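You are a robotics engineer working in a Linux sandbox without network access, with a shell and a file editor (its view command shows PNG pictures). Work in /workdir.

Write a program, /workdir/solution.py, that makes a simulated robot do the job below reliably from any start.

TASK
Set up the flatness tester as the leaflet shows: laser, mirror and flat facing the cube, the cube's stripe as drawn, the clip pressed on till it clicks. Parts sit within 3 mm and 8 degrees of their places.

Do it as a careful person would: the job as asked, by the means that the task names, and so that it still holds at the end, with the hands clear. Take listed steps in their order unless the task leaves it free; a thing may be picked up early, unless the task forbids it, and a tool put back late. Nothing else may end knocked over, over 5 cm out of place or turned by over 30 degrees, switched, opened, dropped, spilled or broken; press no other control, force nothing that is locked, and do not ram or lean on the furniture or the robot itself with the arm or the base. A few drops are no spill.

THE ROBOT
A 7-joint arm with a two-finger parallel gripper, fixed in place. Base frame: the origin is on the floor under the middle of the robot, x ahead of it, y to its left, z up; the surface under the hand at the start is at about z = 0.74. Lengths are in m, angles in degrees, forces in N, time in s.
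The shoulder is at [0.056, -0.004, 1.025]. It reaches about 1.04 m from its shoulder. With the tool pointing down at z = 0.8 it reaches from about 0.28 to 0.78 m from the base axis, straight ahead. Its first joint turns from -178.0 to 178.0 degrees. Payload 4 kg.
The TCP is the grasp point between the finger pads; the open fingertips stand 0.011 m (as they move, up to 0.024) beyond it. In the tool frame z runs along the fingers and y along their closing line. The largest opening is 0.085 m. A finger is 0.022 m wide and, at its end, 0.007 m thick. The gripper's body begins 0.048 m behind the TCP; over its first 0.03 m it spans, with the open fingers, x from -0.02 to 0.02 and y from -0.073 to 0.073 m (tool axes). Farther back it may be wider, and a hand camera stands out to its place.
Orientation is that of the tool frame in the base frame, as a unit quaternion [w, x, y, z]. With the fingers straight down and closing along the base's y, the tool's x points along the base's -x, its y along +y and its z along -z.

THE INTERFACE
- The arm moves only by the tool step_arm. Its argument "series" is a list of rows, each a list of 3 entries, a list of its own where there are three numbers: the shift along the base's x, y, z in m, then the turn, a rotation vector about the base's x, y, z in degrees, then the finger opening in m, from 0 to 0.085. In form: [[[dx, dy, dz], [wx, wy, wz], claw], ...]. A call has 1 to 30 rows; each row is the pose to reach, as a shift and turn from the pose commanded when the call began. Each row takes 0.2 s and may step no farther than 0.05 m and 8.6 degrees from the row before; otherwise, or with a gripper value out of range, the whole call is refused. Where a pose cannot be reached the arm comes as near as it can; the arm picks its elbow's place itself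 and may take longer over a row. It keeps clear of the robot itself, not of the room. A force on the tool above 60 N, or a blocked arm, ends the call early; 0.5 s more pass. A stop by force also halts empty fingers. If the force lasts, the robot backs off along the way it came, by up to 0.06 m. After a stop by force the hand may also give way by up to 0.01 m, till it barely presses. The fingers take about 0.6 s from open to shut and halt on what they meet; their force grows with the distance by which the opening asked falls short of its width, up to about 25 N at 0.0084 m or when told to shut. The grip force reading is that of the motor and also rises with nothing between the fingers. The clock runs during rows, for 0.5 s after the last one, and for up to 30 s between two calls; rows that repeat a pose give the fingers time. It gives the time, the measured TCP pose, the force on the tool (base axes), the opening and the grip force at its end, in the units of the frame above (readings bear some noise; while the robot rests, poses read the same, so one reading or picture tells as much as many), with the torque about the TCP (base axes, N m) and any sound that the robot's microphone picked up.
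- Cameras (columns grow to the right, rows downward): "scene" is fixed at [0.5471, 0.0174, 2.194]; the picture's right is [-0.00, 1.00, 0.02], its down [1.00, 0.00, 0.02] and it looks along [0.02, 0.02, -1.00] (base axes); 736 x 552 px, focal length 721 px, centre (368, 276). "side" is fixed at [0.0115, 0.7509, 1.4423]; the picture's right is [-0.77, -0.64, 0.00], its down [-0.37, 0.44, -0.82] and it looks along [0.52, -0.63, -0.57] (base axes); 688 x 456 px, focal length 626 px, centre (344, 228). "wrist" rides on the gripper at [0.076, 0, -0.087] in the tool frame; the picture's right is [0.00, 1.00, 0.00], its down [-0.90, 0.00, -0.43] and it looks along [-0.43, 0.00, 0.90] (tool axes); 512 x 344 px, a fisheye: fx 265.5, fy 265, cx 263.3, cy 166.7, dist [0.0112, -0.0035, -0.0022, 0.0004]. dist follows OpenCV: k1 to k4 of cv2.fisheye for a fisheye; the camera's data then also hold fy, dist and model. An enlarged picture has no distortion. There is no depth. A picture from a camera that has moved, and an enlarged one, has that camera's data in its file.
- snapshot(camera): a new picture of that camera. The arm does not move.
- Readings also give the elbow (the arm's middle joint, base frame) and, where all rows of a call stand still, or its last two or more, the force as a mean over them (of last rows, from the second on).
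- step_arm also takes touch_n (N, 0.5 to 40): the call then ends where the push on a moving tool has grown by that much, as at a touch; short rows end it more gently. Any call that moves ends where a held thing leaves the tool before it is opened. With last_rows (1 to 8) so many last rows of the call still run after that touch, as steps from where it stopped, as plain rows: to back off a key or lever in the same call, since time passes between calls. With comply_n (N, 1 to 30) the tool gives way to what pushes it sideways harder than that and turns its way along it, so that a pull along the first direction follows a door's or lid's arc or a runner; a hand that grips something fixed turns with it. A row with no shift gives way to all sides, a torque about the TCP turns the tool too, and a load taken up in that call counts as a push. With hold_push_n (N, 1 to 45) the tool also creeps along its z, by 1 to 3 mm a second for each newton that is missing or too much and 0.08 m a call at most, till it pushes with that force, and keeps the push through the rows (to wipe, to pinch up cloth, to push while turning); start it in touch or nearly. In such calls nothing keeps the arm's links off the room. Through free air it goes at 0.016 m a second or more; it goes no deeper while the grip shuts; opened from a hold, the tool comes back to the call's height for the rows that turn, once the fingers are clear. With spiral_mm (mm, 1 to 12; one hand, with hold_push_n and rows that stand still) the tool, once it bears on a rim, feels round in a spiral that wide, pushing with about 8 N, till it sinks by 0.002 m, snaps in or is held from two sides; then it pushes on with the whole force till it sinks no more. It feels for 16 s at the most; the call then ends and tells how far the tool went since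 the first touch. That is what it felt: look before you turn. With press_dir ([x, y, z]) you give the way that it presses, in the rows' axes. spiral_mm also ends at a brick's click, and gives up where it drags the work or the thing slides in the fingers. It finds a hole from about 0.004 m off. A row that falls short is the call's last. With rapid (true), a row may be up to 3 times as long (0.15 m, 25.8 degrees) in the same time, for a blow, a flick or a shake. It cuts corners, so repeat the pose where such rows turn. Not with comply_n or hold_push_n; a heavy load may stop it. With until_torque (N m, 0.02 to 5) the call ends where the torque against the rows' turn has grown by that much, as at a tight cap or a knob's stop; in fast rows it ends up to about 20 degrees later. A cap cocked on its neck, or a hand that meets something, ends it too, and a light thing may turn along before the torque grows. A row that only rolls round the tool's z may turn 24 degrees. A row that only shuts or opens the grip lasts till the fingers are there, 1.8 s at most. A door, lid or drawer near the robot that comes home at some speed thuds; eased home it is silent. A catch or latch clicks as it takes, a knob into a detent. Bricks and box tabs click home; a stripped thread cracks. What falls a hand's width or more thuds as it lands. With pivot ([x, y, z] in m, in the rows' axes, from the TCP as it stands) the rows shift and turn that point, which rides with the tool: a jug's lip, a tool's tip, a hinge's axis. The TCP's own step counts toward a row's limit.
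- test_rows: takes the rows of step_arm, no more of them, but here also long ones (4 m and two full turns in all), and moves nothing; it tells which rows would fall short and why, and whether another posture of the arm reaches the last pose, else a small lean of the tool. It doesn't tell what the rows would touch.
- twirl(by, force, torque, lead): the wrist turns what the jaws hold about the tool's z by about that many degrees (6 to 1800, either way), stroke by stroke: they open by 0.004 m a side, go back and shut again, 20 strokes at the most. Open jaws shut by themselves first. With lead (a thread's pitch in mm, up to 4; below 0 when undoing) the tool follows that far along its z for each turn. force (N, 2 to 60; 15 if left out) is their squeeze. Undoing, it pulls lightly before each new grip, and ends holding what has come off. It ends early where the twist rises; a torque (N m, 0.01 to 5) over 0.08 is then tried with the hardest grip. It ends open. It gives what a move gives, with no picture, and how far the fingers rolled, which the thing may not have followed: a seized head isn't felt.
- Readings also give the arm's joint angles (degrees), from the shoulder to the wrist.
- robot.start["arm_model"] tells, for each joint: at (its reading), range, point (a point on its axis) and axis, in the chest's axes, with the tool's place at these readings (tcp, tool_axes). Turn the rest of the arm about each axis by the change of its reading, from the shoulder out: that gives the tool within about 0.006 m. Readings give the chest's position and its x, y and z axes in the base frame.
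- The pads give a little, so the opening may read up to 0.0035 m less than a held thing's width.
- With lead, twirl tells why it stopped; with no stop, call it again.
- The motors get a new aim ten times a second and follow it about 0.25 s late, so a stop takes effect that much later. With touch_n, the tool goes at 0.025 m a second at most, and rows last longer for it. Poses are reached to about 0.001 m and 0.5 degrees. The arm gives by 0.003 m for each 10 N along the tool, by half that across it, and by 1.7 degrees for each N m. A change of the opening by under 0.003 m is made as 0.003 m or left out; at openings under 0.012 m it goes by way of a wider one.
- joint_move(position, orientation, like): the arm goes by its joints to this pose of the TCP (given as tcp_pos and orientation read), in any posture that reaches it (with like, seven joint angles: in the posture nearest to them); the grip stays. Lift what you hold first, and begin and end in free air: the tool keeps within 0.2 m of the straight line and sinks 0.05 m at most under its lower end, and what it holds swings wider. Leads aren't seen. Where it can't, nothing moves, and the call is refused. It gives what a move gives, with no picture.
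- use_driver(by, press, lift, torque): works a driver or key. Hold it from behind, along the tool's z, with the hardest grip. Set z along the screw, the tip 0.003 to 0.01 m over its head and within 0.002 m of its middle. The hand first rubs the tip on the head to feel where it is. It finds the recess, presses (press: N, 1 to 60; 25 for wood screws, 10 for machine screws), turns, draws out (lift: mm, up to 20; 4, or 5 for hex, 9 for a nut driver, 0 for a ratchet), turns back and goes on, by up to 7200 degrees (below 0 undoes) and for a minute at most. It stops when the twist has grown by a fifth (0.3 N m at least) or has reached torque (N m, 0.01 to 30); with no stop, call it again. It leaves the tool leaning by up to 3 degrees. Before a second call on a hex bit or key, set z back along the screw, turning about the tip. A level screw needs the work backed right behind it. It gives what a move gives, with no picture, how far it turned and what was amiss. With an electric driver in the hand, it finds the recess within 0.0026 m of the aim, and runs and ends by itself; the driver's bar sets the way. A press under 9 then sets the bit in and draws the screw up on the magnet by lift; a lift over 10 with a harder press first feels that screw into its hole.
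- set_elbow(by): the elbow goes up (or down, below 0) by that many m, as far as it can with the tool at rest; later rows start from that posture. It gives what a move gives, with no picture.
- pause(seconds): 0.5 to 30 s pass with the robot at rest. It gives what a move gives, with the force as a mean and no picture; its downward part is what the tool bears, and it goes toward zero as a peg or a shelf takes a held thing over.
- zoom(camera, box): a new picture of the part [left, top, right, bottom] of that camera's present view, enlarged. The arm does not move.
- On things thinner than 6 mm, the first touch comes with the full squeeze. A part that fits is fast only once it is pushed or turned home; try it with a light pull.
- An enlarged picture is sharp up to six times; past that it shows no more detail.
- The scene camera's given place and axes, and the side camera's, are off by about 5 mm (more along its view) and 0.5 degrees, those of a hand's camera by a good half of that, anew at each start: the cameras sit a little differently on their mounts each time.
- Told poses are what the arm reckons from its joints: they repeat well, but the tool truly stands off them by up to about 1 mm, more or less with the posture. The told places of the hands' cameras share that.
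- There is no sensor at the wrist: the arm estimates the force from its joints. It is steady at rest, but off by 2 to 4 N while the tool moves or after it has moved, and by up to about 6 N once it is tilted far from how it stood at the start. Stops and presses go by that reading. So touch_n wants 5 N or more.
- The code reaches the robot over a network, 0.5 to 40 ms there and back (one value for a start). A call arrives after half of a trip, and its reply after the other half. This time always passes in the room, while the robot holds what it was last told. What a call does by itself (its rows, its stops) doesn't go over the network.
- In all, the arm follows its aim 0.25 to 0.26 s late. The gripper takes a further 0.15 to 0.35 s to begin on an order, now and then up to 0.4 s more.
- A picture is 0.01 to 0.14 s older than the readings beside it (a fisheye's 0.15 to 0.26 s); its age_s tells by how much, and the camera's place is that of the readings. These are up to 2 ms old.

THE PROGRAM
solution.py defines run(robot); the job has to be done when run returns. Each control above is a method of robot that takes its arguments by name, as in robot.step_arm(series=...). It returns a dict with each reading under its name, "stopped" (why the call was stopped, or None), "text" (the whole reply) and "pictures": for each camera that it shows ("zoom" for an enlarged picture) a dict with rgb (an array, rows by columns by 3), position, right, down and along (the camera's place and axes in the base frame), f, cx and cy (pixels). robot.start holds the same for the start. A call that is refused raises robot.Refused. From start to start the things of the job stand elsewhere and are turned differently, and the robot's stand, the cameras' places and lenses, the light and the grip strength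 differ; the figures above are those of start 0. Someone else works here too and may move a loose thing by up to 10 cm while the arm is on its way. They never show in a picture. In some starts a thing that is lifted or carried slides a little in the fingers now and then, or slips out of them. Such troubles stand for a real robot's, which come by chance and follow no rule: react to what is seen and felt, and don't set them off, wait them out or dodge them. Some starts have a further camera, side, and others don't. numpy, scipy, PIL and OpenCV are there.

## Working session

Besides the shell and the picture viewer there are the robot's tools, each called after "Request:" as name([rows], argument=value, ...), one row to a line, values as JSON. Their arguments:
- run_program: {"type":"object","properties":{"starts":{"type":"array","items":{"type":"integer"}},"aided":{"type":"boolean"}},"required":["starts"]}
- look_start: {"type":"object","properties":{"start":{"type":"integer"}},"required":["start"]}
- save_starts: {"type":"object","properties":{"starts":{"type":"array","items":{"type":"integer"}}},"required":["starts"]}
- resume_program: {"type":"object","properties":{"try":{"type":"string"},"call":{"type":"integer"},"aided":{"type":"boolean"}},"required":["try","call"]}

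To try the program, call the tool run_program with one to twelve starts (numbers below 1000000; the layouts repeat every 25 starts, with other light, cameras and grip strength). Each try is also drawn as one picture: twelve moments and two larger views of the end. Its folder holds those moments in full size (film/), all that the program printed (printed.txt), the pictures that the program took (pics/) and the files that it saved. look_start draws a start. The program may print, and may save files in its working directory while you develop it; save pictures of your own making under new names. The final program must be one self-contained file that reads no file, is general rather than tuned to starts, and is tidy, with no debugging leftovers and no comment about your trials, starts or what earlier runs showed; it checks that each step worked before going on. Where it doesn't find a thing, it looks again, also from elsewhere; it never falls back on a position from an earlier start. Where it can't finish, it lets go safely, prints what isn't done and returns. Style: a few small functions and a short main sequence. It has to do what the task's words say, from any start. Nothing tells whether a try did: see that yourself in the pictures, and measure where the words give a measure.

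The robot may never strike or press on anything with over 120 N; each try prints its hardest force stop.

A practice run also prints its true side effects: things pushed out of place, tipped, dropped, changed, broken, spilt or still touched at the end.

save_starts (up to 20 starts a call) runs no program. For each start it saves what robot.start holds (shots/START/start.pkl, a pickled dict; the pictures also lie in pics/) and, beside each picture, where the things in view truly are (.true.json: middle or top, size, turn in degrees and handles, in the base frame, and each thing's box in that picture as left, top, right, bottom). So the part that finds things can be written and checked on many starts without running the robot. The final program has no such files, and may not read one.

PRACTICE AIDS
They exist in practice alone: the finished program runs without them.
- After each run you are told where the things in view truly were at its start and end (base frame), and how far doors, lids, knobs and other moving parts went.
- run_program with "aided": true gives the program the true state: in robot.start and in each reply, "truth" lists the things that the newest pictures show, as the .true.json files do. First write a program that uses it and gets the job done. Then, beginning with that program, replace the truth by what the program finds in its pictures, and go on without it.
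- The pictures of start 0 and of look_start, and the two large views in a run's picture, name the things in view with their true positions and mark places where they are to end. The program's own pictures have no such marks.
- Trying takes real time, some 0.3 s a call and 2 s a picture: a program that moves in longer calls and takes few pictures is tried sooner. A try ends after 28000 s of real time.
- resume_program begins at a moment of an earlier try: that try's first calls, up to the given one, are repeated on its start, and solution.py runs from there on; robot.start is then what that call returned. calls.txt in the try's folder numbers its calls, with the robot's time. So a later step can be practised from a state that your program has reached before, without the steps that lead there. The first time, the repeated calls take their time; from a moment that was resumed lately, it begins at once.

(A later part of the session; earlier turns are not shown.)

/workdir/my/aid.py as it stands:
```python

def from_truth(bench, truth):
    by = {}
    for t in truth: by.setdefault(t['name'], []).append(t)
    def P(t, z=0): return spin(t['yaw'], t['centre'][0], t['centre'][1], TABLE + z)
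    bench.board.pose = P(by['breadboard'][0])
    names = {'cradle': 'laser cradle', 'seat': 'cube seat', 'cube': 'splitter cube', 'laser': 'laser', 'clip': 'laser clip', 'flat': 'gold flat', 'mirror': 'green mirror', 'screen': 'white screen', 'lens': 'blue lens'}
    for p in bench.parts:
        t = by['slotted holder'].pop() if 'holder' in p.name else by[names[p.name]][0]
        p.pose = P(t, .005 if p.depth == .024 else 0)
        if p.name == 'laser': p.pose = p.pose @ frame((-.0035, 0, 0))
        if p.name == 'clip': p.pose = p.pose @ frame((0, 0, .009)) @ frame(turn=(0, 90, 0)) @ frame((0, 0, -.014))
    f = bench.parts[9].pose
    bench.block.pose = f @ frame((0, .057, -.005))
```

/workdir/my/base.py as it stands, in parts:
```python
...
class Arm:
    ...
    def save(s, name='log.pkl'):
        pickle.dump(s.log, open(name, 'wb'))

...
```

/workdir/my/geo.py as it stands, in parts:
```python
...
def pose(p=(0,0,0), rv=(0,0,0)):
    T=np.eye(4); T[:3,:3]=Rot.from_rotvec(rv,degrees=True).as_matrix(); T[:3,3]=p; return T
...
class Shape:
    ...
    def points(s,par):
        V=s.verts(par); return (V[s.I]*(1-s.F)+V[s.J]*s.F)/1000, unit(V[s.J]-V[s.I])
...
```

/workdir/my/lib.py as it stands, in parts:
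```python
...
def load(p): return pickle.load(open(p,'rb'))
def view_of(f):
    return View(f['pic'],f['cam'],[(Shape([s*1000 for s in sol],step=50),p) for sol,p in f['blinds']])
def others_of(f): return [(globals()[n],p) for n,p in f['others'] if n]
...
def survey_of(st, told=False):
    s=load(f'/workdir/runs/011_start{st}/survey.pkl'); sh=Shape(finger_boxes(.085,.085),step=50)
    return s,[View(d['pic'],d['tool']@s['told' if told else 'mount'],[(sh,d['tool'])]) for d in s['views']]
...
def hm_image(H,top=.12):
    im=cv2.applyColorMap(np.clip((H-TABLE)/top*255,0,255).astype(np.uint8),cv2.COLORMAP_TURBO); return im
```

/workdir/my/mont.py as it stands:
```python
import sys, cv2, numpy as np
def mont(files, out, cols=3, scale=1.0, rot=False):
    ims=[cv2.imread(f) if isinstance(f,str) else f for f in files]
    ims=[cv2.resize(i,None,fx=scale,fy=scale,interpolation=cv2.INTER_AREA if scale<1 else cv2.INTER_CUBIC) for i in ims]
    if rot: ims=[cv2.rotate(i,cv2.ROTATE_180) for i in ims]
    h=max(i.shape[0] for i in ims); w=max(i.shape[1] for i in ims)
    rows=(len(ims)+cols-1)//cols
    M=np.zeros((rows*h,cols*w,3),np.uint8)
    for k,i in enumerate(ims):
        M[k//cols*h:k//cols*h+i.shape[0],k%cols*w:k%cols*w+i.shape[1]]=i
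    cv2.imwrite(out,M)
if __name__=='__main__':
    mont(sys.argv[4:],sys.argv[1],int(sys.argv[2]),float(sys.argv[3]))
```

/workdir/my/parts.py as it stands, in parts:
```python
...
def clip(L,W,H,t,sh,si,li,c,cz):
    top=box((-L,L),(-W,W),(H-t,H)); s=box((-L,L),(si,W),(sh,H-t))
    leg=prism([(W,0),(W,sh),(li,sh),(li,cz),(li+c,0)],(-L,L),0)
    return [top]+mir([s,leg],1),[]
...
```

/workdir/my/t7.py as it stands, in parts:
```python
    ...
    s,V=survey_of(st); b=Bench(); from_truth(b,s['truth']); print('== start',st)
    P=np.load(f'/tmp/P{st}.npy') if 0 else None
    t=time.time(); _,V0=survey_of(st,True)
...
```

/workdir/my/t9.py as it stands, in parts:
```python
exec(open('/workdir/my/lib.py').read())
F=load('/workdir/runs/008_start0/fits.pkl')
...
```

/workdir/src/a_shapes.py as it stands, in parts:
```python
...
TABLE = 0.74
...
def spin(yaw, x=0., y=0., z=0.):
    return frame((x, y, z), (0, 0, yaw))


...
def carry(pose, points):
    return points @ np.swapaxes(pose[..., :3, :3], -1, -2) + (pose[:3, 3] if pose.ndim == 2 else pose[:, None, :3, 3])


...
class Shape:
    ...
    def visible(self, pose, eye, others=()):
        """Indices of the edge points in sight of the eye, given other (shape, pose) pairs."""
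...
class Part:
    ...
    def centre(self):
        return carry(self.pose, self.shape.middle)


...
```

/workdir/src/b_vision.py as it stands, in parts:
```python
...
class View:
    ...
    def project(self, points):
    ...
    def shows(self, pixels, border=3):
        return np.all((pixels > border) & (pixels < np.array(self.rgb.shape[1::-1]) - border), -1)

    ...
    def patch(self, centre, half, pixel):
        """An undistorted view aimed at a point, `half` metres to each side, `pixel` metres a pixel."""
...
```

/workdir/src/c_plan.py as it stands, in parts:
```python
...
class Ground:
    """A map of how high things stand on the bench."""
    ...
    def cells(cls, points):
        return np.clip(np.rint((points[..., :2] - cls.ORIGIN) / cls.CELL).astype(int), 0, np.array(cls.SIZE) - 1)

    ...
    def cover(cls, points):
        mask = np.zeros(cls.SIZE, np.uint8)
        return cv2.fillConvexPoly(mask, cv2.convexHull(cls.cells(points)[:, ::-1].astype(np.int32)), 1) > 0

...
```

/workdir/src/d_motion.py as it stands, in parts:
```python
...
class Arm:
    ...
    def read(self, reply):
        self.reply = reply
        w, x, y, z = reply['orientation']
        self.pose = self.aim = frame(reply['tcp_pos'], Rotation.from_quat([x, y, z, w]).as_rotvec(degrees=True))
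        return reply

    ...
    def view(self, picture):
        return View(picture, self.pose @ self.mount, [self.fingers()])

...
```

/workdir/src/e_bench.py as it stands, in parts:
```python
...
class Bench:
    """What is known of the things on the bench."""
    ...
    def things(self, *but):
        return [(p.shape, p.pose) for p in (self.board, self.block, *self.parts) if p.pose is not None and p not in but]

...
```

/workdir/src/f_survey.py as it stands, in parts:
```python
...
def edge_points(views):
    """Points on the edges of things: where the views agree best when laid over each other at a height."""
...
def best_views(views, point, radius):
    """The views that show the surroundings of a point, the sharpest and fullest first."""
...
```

```bash
cd /workdir; sed -i 's#runs/011_start#runs/012_start#' my/lib.py; cat > my/t6.py <<'E'
exec(open('/workdir/my/lib.py').read())
for st in map(int,sys.argv[1:]):
    s,V=survey_of(st); t=time.time(); P=edge_points(V); print(st,len(P),time.time()-t); np.save(f'/tmp/P{st}.npy',P)
E
(python3 my/t6.py 0 1 2 3 4 5 & python3 my/t6.py 6 7 8 9 10 11; wait)
cat > my/t10.py <<'E'
exec(open('/workdir/my/lib.py').read())
from scipy.spatial import cKDTree
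def disc(r): n=2*round(r/Ground.CELL)+1; return cv2.getStructuringElement(cv2.MORPH_ELLIPSE,(n,n))
def clean(P,w,sc,nn):
    Q=P[(P[:,4]>=w*P[:,5])&(P[:,3]>sc)][:,:3]
    return Q[cKDTree(Q).query_ball_point(Q,.009,return_length=True)>=nn]
def clutter(Q,things):
    H=np.full(Ground.SIZE,TABLE,np.float32); np.maximum.at(H,tuple(Ground.cells(Q).T),Q[:,2])
    known=np.zeros(Ground.SIZE,np.uint8)
    for sh,p in things: known|=Ground.cover(carry(p,sh.corners))
    known=cv2.dilate(known,disc(.012))>0
    H[known]=TABLE
    H=cv2.morphologyEx(H,cv2.MORPH_CLOSE,disc(.03)); H[known]=TABLE
    return H,known
ims=[]
w,sc,nn=map(float,sys.argv[1:4])
for st in map(int,sys.argv[4:]):
    s=load(f'/workdir/runs/012_start{st}/survey.pkl'); b=Bench(); from_truth(b,s['truth'])
    P=np.load(f'/tmp/P{st}.npy'); Q=clean(P,w,sc,nn); H,known=clutter(Q,b.things())
    im=hm_image(H,.25); im[H<TABLE+.005]=0
    for sh,p in b.things(): im[Ground.cover(carry(p,sh.corners))]=(160,160,160)
    ims.append(im[60:520,80:800])
mont(ims,'/workdir/my/m1.png',3,.8)
E
python3 my/t10.py .65 .25 8 0 1 2 3 4 5 6 7 8 9 10 11
```

```text
0 186627 17.319525957107544
1 214854 15.848705291748047
2 230838 16.07157874107361
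3 219197 16.470605611801147
4 251047 16.297954082489014
5 182246 16.008342027664185
6 240241 17.98353409767151
7 210491 15.30044436454773
8 180442 16.111266613006592
9 237685 16.97837734222412
10 263393 16.576914072036743
11 194234 15.847374677658081
```

View /workdir/my/m1.png

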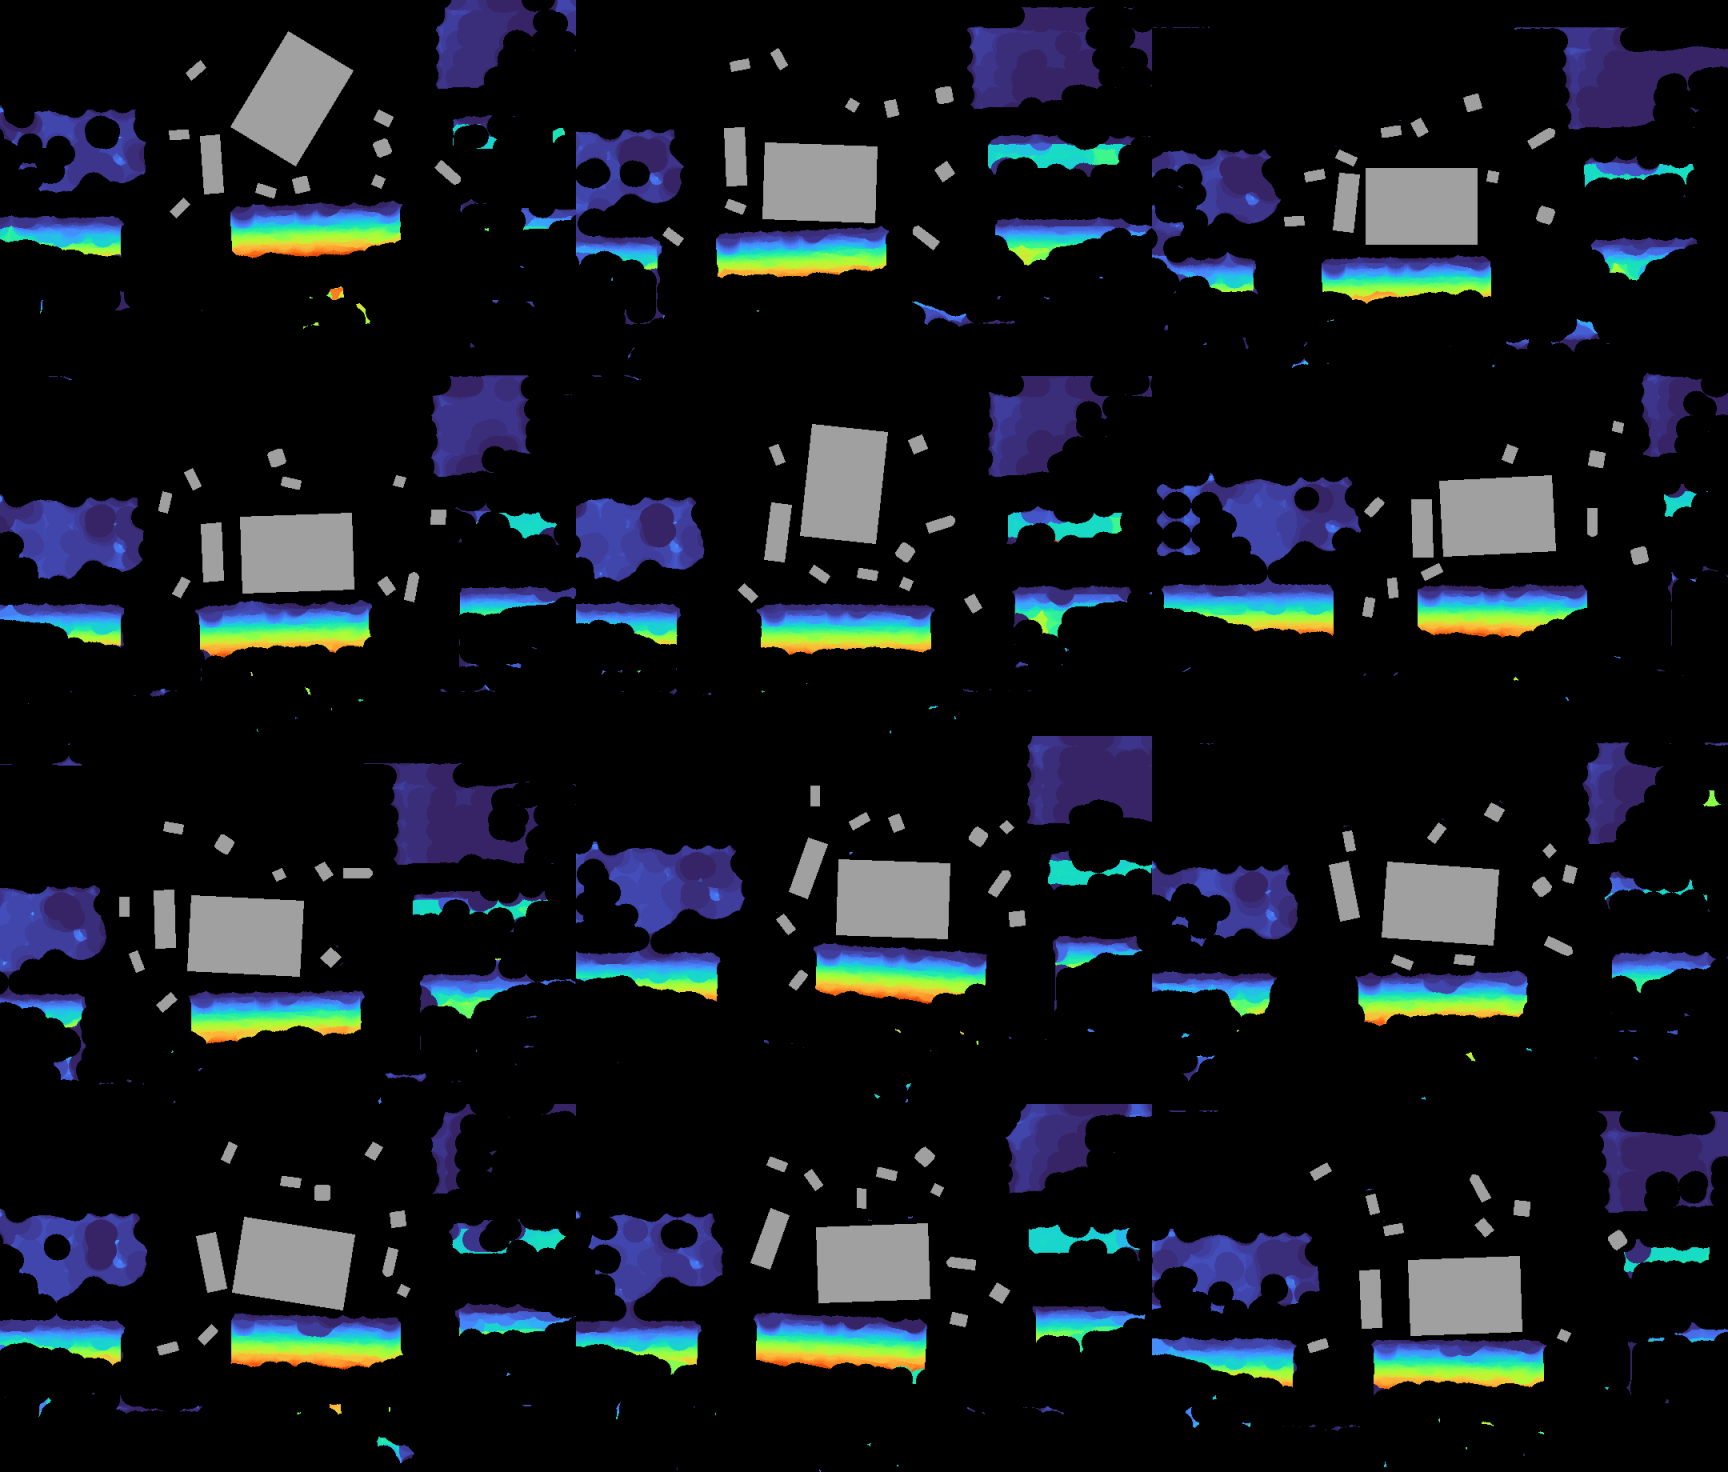

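```bash
cd /workdir; cat > my/t11.py <<'E'
exec(open('/workdir/my/lib.py').read())
ims=[]
for st,c in ((3,(.60,.56)),(11,(.63,.60)),(8,(.62,.56)),(0,(.57,.58))):
    s,V=survey_of(st); P=np.load(f'/tmp/P{st}.npy'); c=np.array([*c,TABLE+.05])
    v=best_views(V,c,.1)
    for k in (0,2):
        ims.append(cv2.resize(np.clip(255*(v[k].patch(c,.13,.001).rgb[...,::-1]/255.)**.7,0,255).astype(np.uint8),(260,260)))
    i,j=Ground.cells(c)
    for w,sc in ((.65,.25),(.5,.2),(.35,.2)):
        Q=P[(P[:,4]>=w*P[:,5])&(P[:,3]>sc)]; H=np.zeros(Ground.SIZE); np.maximum.at(H,tuple(Ground.cells(Q).T),Q[:,2])
        im=hm_image(H,.2); im[H==0]=0; ims.append(cv2.resize(im[i-65:i+65,j-65:j+65],(260,260),interpolation=cv2.INTER_NEAREST)[::-1,::-1])
    print(st,len(v))
mont(ims,'/workdir/my/m1.png',5,1)
E
python3 my/t11.py
```

```text
3 6
11 5
8 5
0 6
```

View /workdir/my/m1.png

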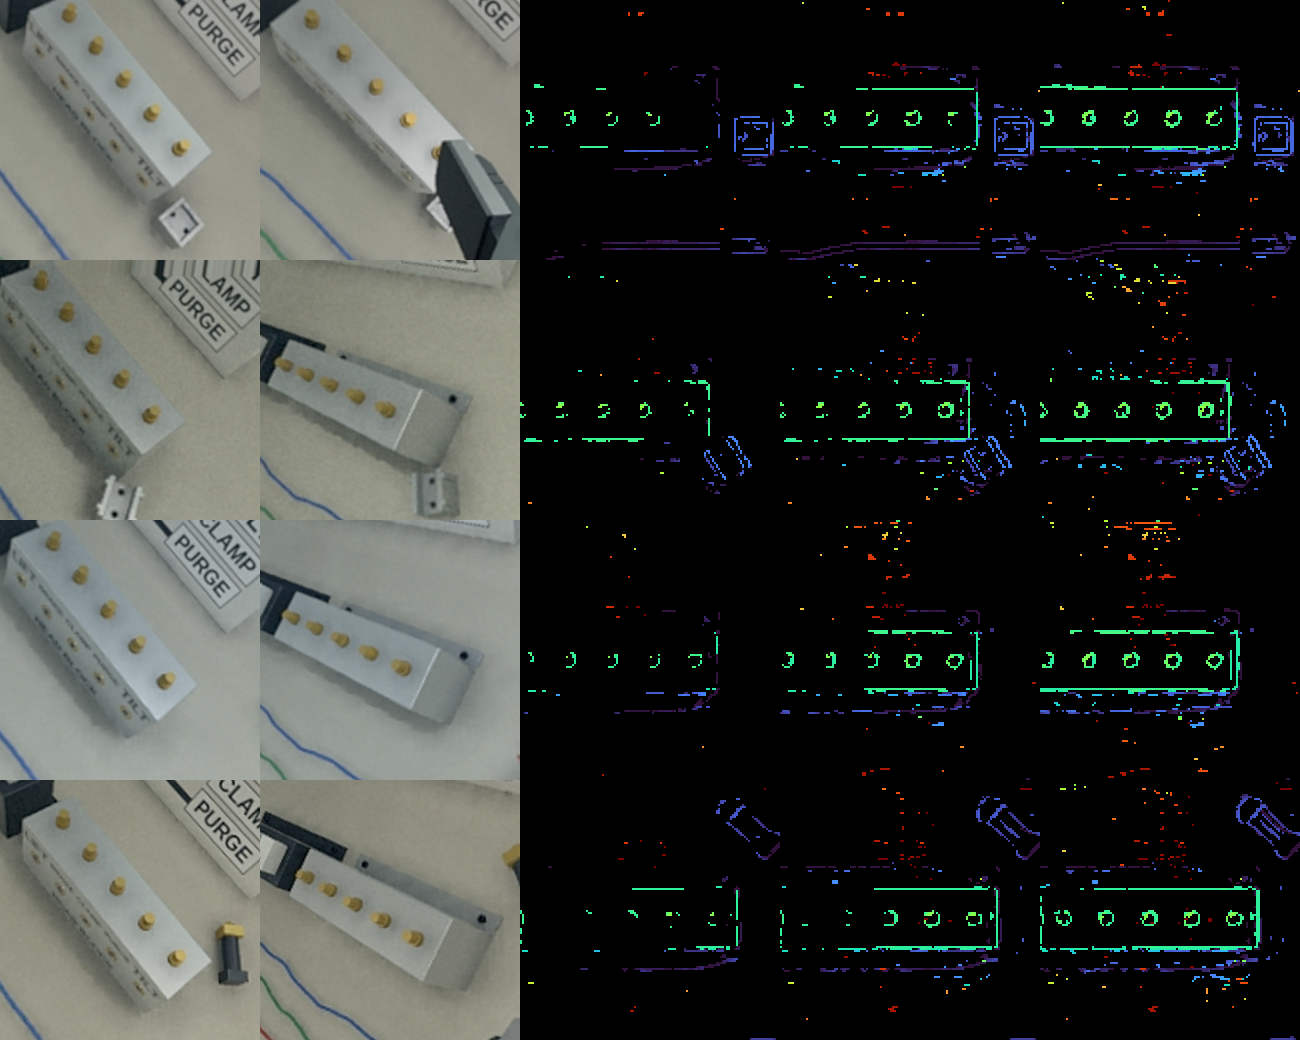

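```bash
cd /workdir; python3 - <<'E'
s=open('my/t10.py').read()
s=s.replace("""    return Q[cKDTree(Q).query_ball_point(Q,.009,return_length=True)>=nn]""","""    idx=(*Ground.cells(Q).T,np.rint((Q[:,2]-TABLE)/.003).astype(int)+1)
    vol=np.zeros(Ground.SIZE+(96,),bool); vol[idx]=True
    lab=ndimage.label(vol,np.ones((3,3,3)))[0][idx]
    return Q[np.bincount(lab)[lab]>=nn]""").replace("disc(.03)","disc(.035)").replace("[60:520,80:800]","[70:450,130:760]").replace("3,.8)","3,.85)")
open('my/t10.py','w').write(s)
E
time python3 my/t10.py .42 .2 16 0 1 2 3 4 5 6 7 8 9 10 11
```

```text
real	0m5.402s
user	0m5.140s
sys	0m0.477s
```

View /workdir/my/m1.png

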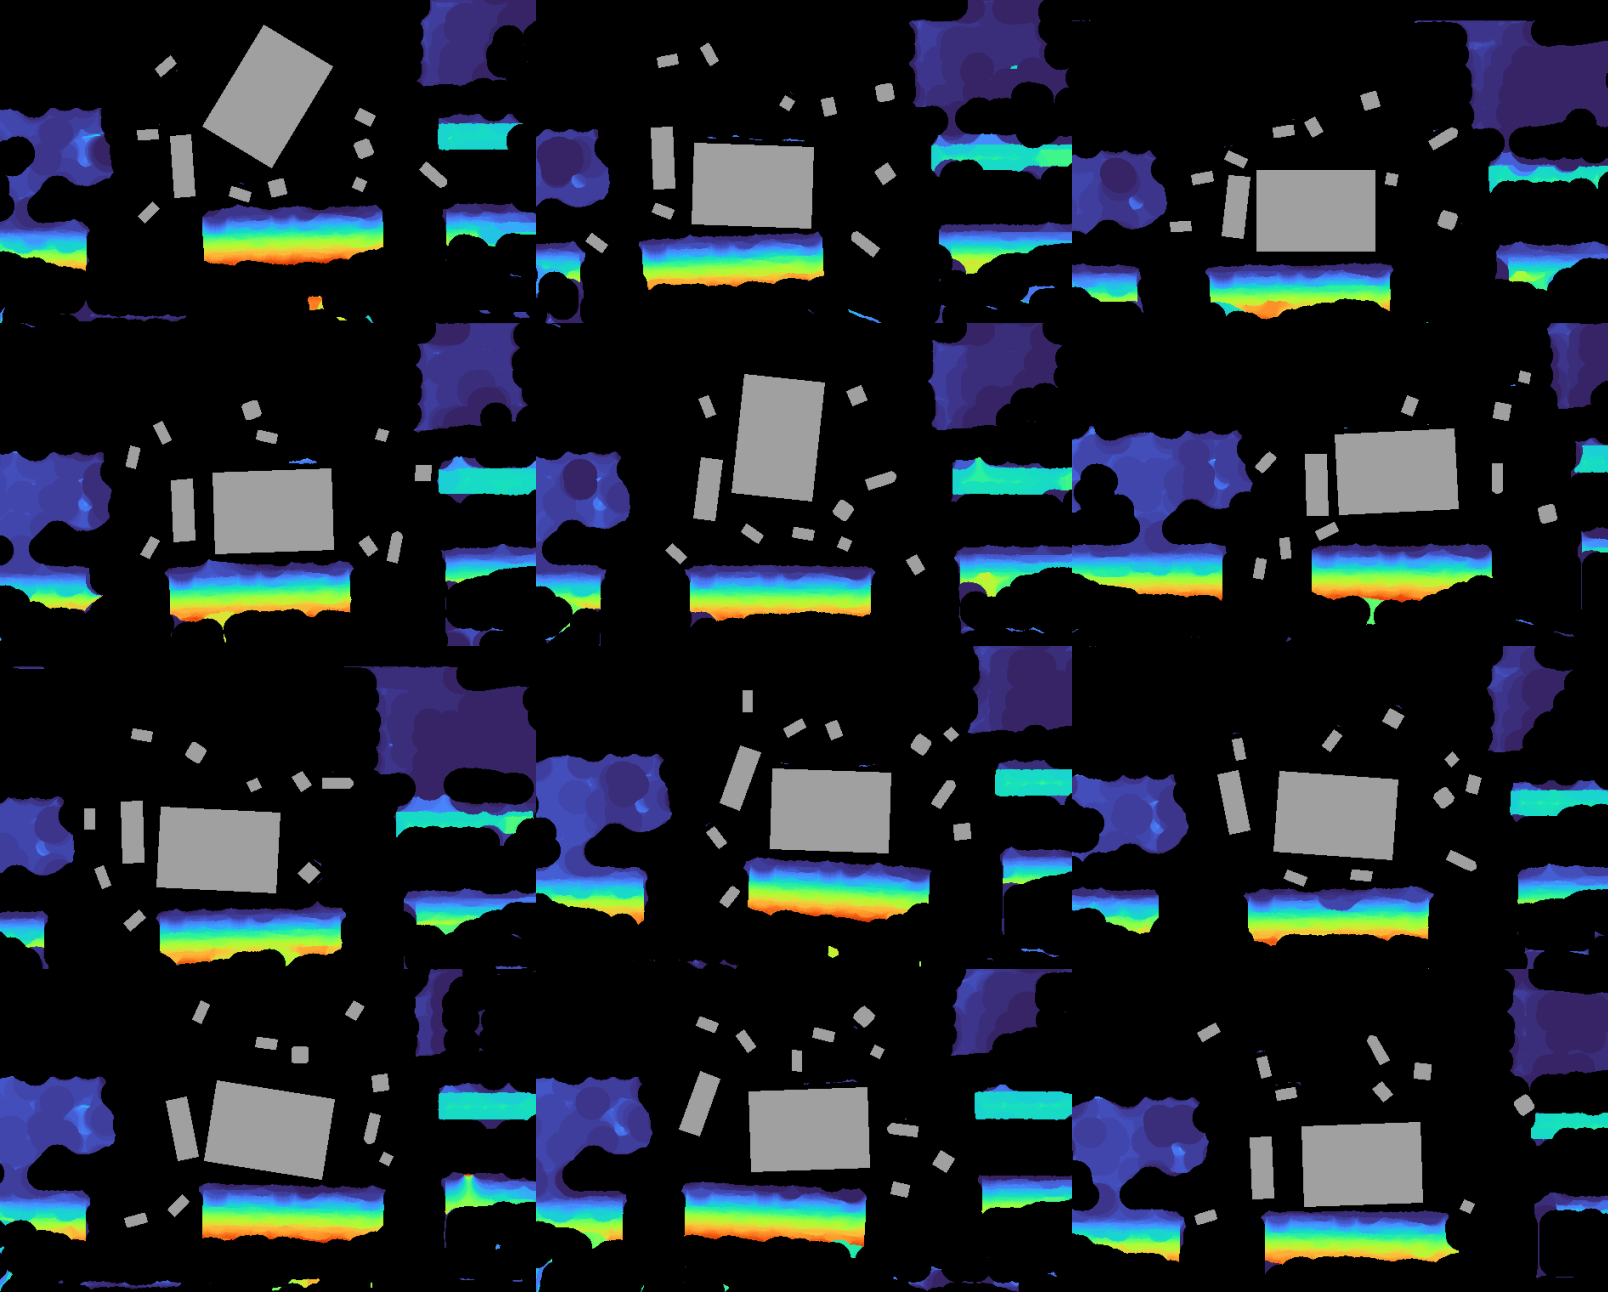

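```bash
cd /workdir; cat > my/t12.py <<'E'
exec(open('/workdir/my/lib.py').read())
def colour(view, shape, pose, others):
    seen=shape.visible(pose,view.eye,[*others,*view.blinds]); seen=seen[(shape.points[seen,0]>0)&~shape.is_mark[seen]]
    pts=shape.points[seen]-.002*(shape.n1[seen]+shape.n2[seen])
    px=view.project(carry(pose,pts)); px=np.rint(px[view.shows(px)]).astype(int)
    return np.median(view.rgb[px[:,1],px[:,0]],0)
R={}
for st in range(12):
    s,V=survey_of(st); b=Bench(); from_truth(b,s['truth'])
    for p in b.parts:
        if 'holder' in p.name: continue
        for flip in (0,180)[:1+(p.name=='laser')]:
            v=best_views(V,p.centre(),p.shape.radius)[0]
            c=colour(v,p.shape,p.pose@spin(flip),b.things(p)); R.setdefault(p.name+str(flip),[]).append(c)
for k,c in R.items():
    c=np.array(c); ch=c/c.sum(1,keepdims=True); print(k,c.mean(0).round(),'chroma',ch.mean(0),'min',ch.min(0),'max',ch.max(0),'sum',c.sum(1).min(),c.sum(1).max())
F=load('/workdir/runs/008_start0/fits.pkl')
for f in F:
    if f['name'] in('LASER','CLIP','FACED_PLATE','CLEAR_PLATE'):
        c=colour(view_of(f),globals()[f['name']],f['pose'],others_of(f)); print(f['n'],f['name'],c,c/c.sum())
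E
python3 my/t12.py; grep -h heard runs/010_start0/* 2>/dev/null | head -3
```

```text
cradle0 [130. 137. 132.] chroma [0.33 0.35 0.33] min [0.29 0.34 0.31] max [0.34 0.35 0.36] sum 251.0 529.0
seat0 [144. 150. 144.] chroma [0.33 0.34 0.33] min [0.29 0.34 0.31] max [0.34 0.35 0.36] sum 285.0 674.0
cube0 [67. 73. 70.] chroma [0.32 0.35 0.33] min [0.27 0.34 0.31] max [0.34 0.36 0.37] sum 87.0 286.0
laser0 [119. 103.  59.] chroma [0.42 0.37 0.21] min [0.34 0.35 0.19] max [0.44 0.39 0.27] sum 157.5 415.0
laser180 [41. 47. 49.] chroma [0.3  0.34 0.36] min [0.24 0.33 0.33] max [0.32 0.35 0.41] sum 76.0 223.0
clip0 [101.  54.  50.] chroma [0.49 0.27 0.25] min [0.44 0.26 0.22] max [0.52 0.28 0.28] sum 135.0 312.5
flat0 [172. 148.  78.] chroma [0.43 0.37 0.19] min [0.39 0.36 0.17] max [0.46 0.4  0.23] sum 241.0 547.0
mirror0 [ 73. 128.  91.] chroma [0.25 0.44 0.31] min [0.23 0.43 0.29] max [0.26 0.46 0.34] sum 167.0 439.0
screen0 [160. 165. 157.] chroma [0.33 0.34 0.33] min [0.29 0.34 0.31] max [0.35 0.35 0.36] sum 277.0 685.5
lens0 [ 62.  97. 150.] chroma [0.2  0.31 0.49] min [0.15 0.3  0.45] max [0.23 0.32 0.54] sum 167.0 542.5
19 LASER [140.5 113.5  51. ] [0.46 0.37 0.17]
20 LASER [144.  117.5  52. ] [0.46 0.37 0.17]
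22 LASER [81. 66. 29.] [0.46 0.38 0.16]
23 CLIP [79. 47. 42.] [0.47 0.28 0.25]
24 CLIP [65.  37.  34.5] [0.48 0.27 0.25]
26 CLIP [126.  43.  39.] [0.61 0.21 0.19]
43 FACED_PLATE [114.5  93.   34. ] [0.47 0.39 0.14]
44 FACED_PLATE [80. 65. 25.] [0.47 0.38 0.15]
46 FACED_PLATE [110.  89.  33.] [0.47 0.38 0.14]
47 FACED_PLATE [32.  82.5 49. ] [0.2 0.5 0.3]
48 FACED_PLATE [10. 47. 26.] [0.12 0.57 0.31]
50 FACED_PLATE [25. 75. 44.] [0.17 0.52 0.31]
51 CLEAR_PLATE [163.  163.  150.5] [0.34 0.34 0.32]
52 CLEAR_PLATE [84.5 89.  83. ] [0.33 0.35 0.32]
54 CLEAR_PLATE [138.  140.5 129. ] [0.34 0.34 0.32]
55 CLEAR_PLATE [21. 51. 91.] [0.13 0.31 0.56]
56 CLEAR_PLATE [ 6.5 23.  48. ] [0.08 0.3  0.62]
58 CLEAR_PLATE [ 29.  58. 101.] [0.15 0.31 0.54]
[  30]    mv2 [549.6  38.2 827.7] [180   0   0] e [-0.5 -0.1  0. ] 0.1 F [-4.0, -0.8, 17.2] w0.0 J [ 22  41  28  96 -24  50  16] t234   ['heard: snap']
```

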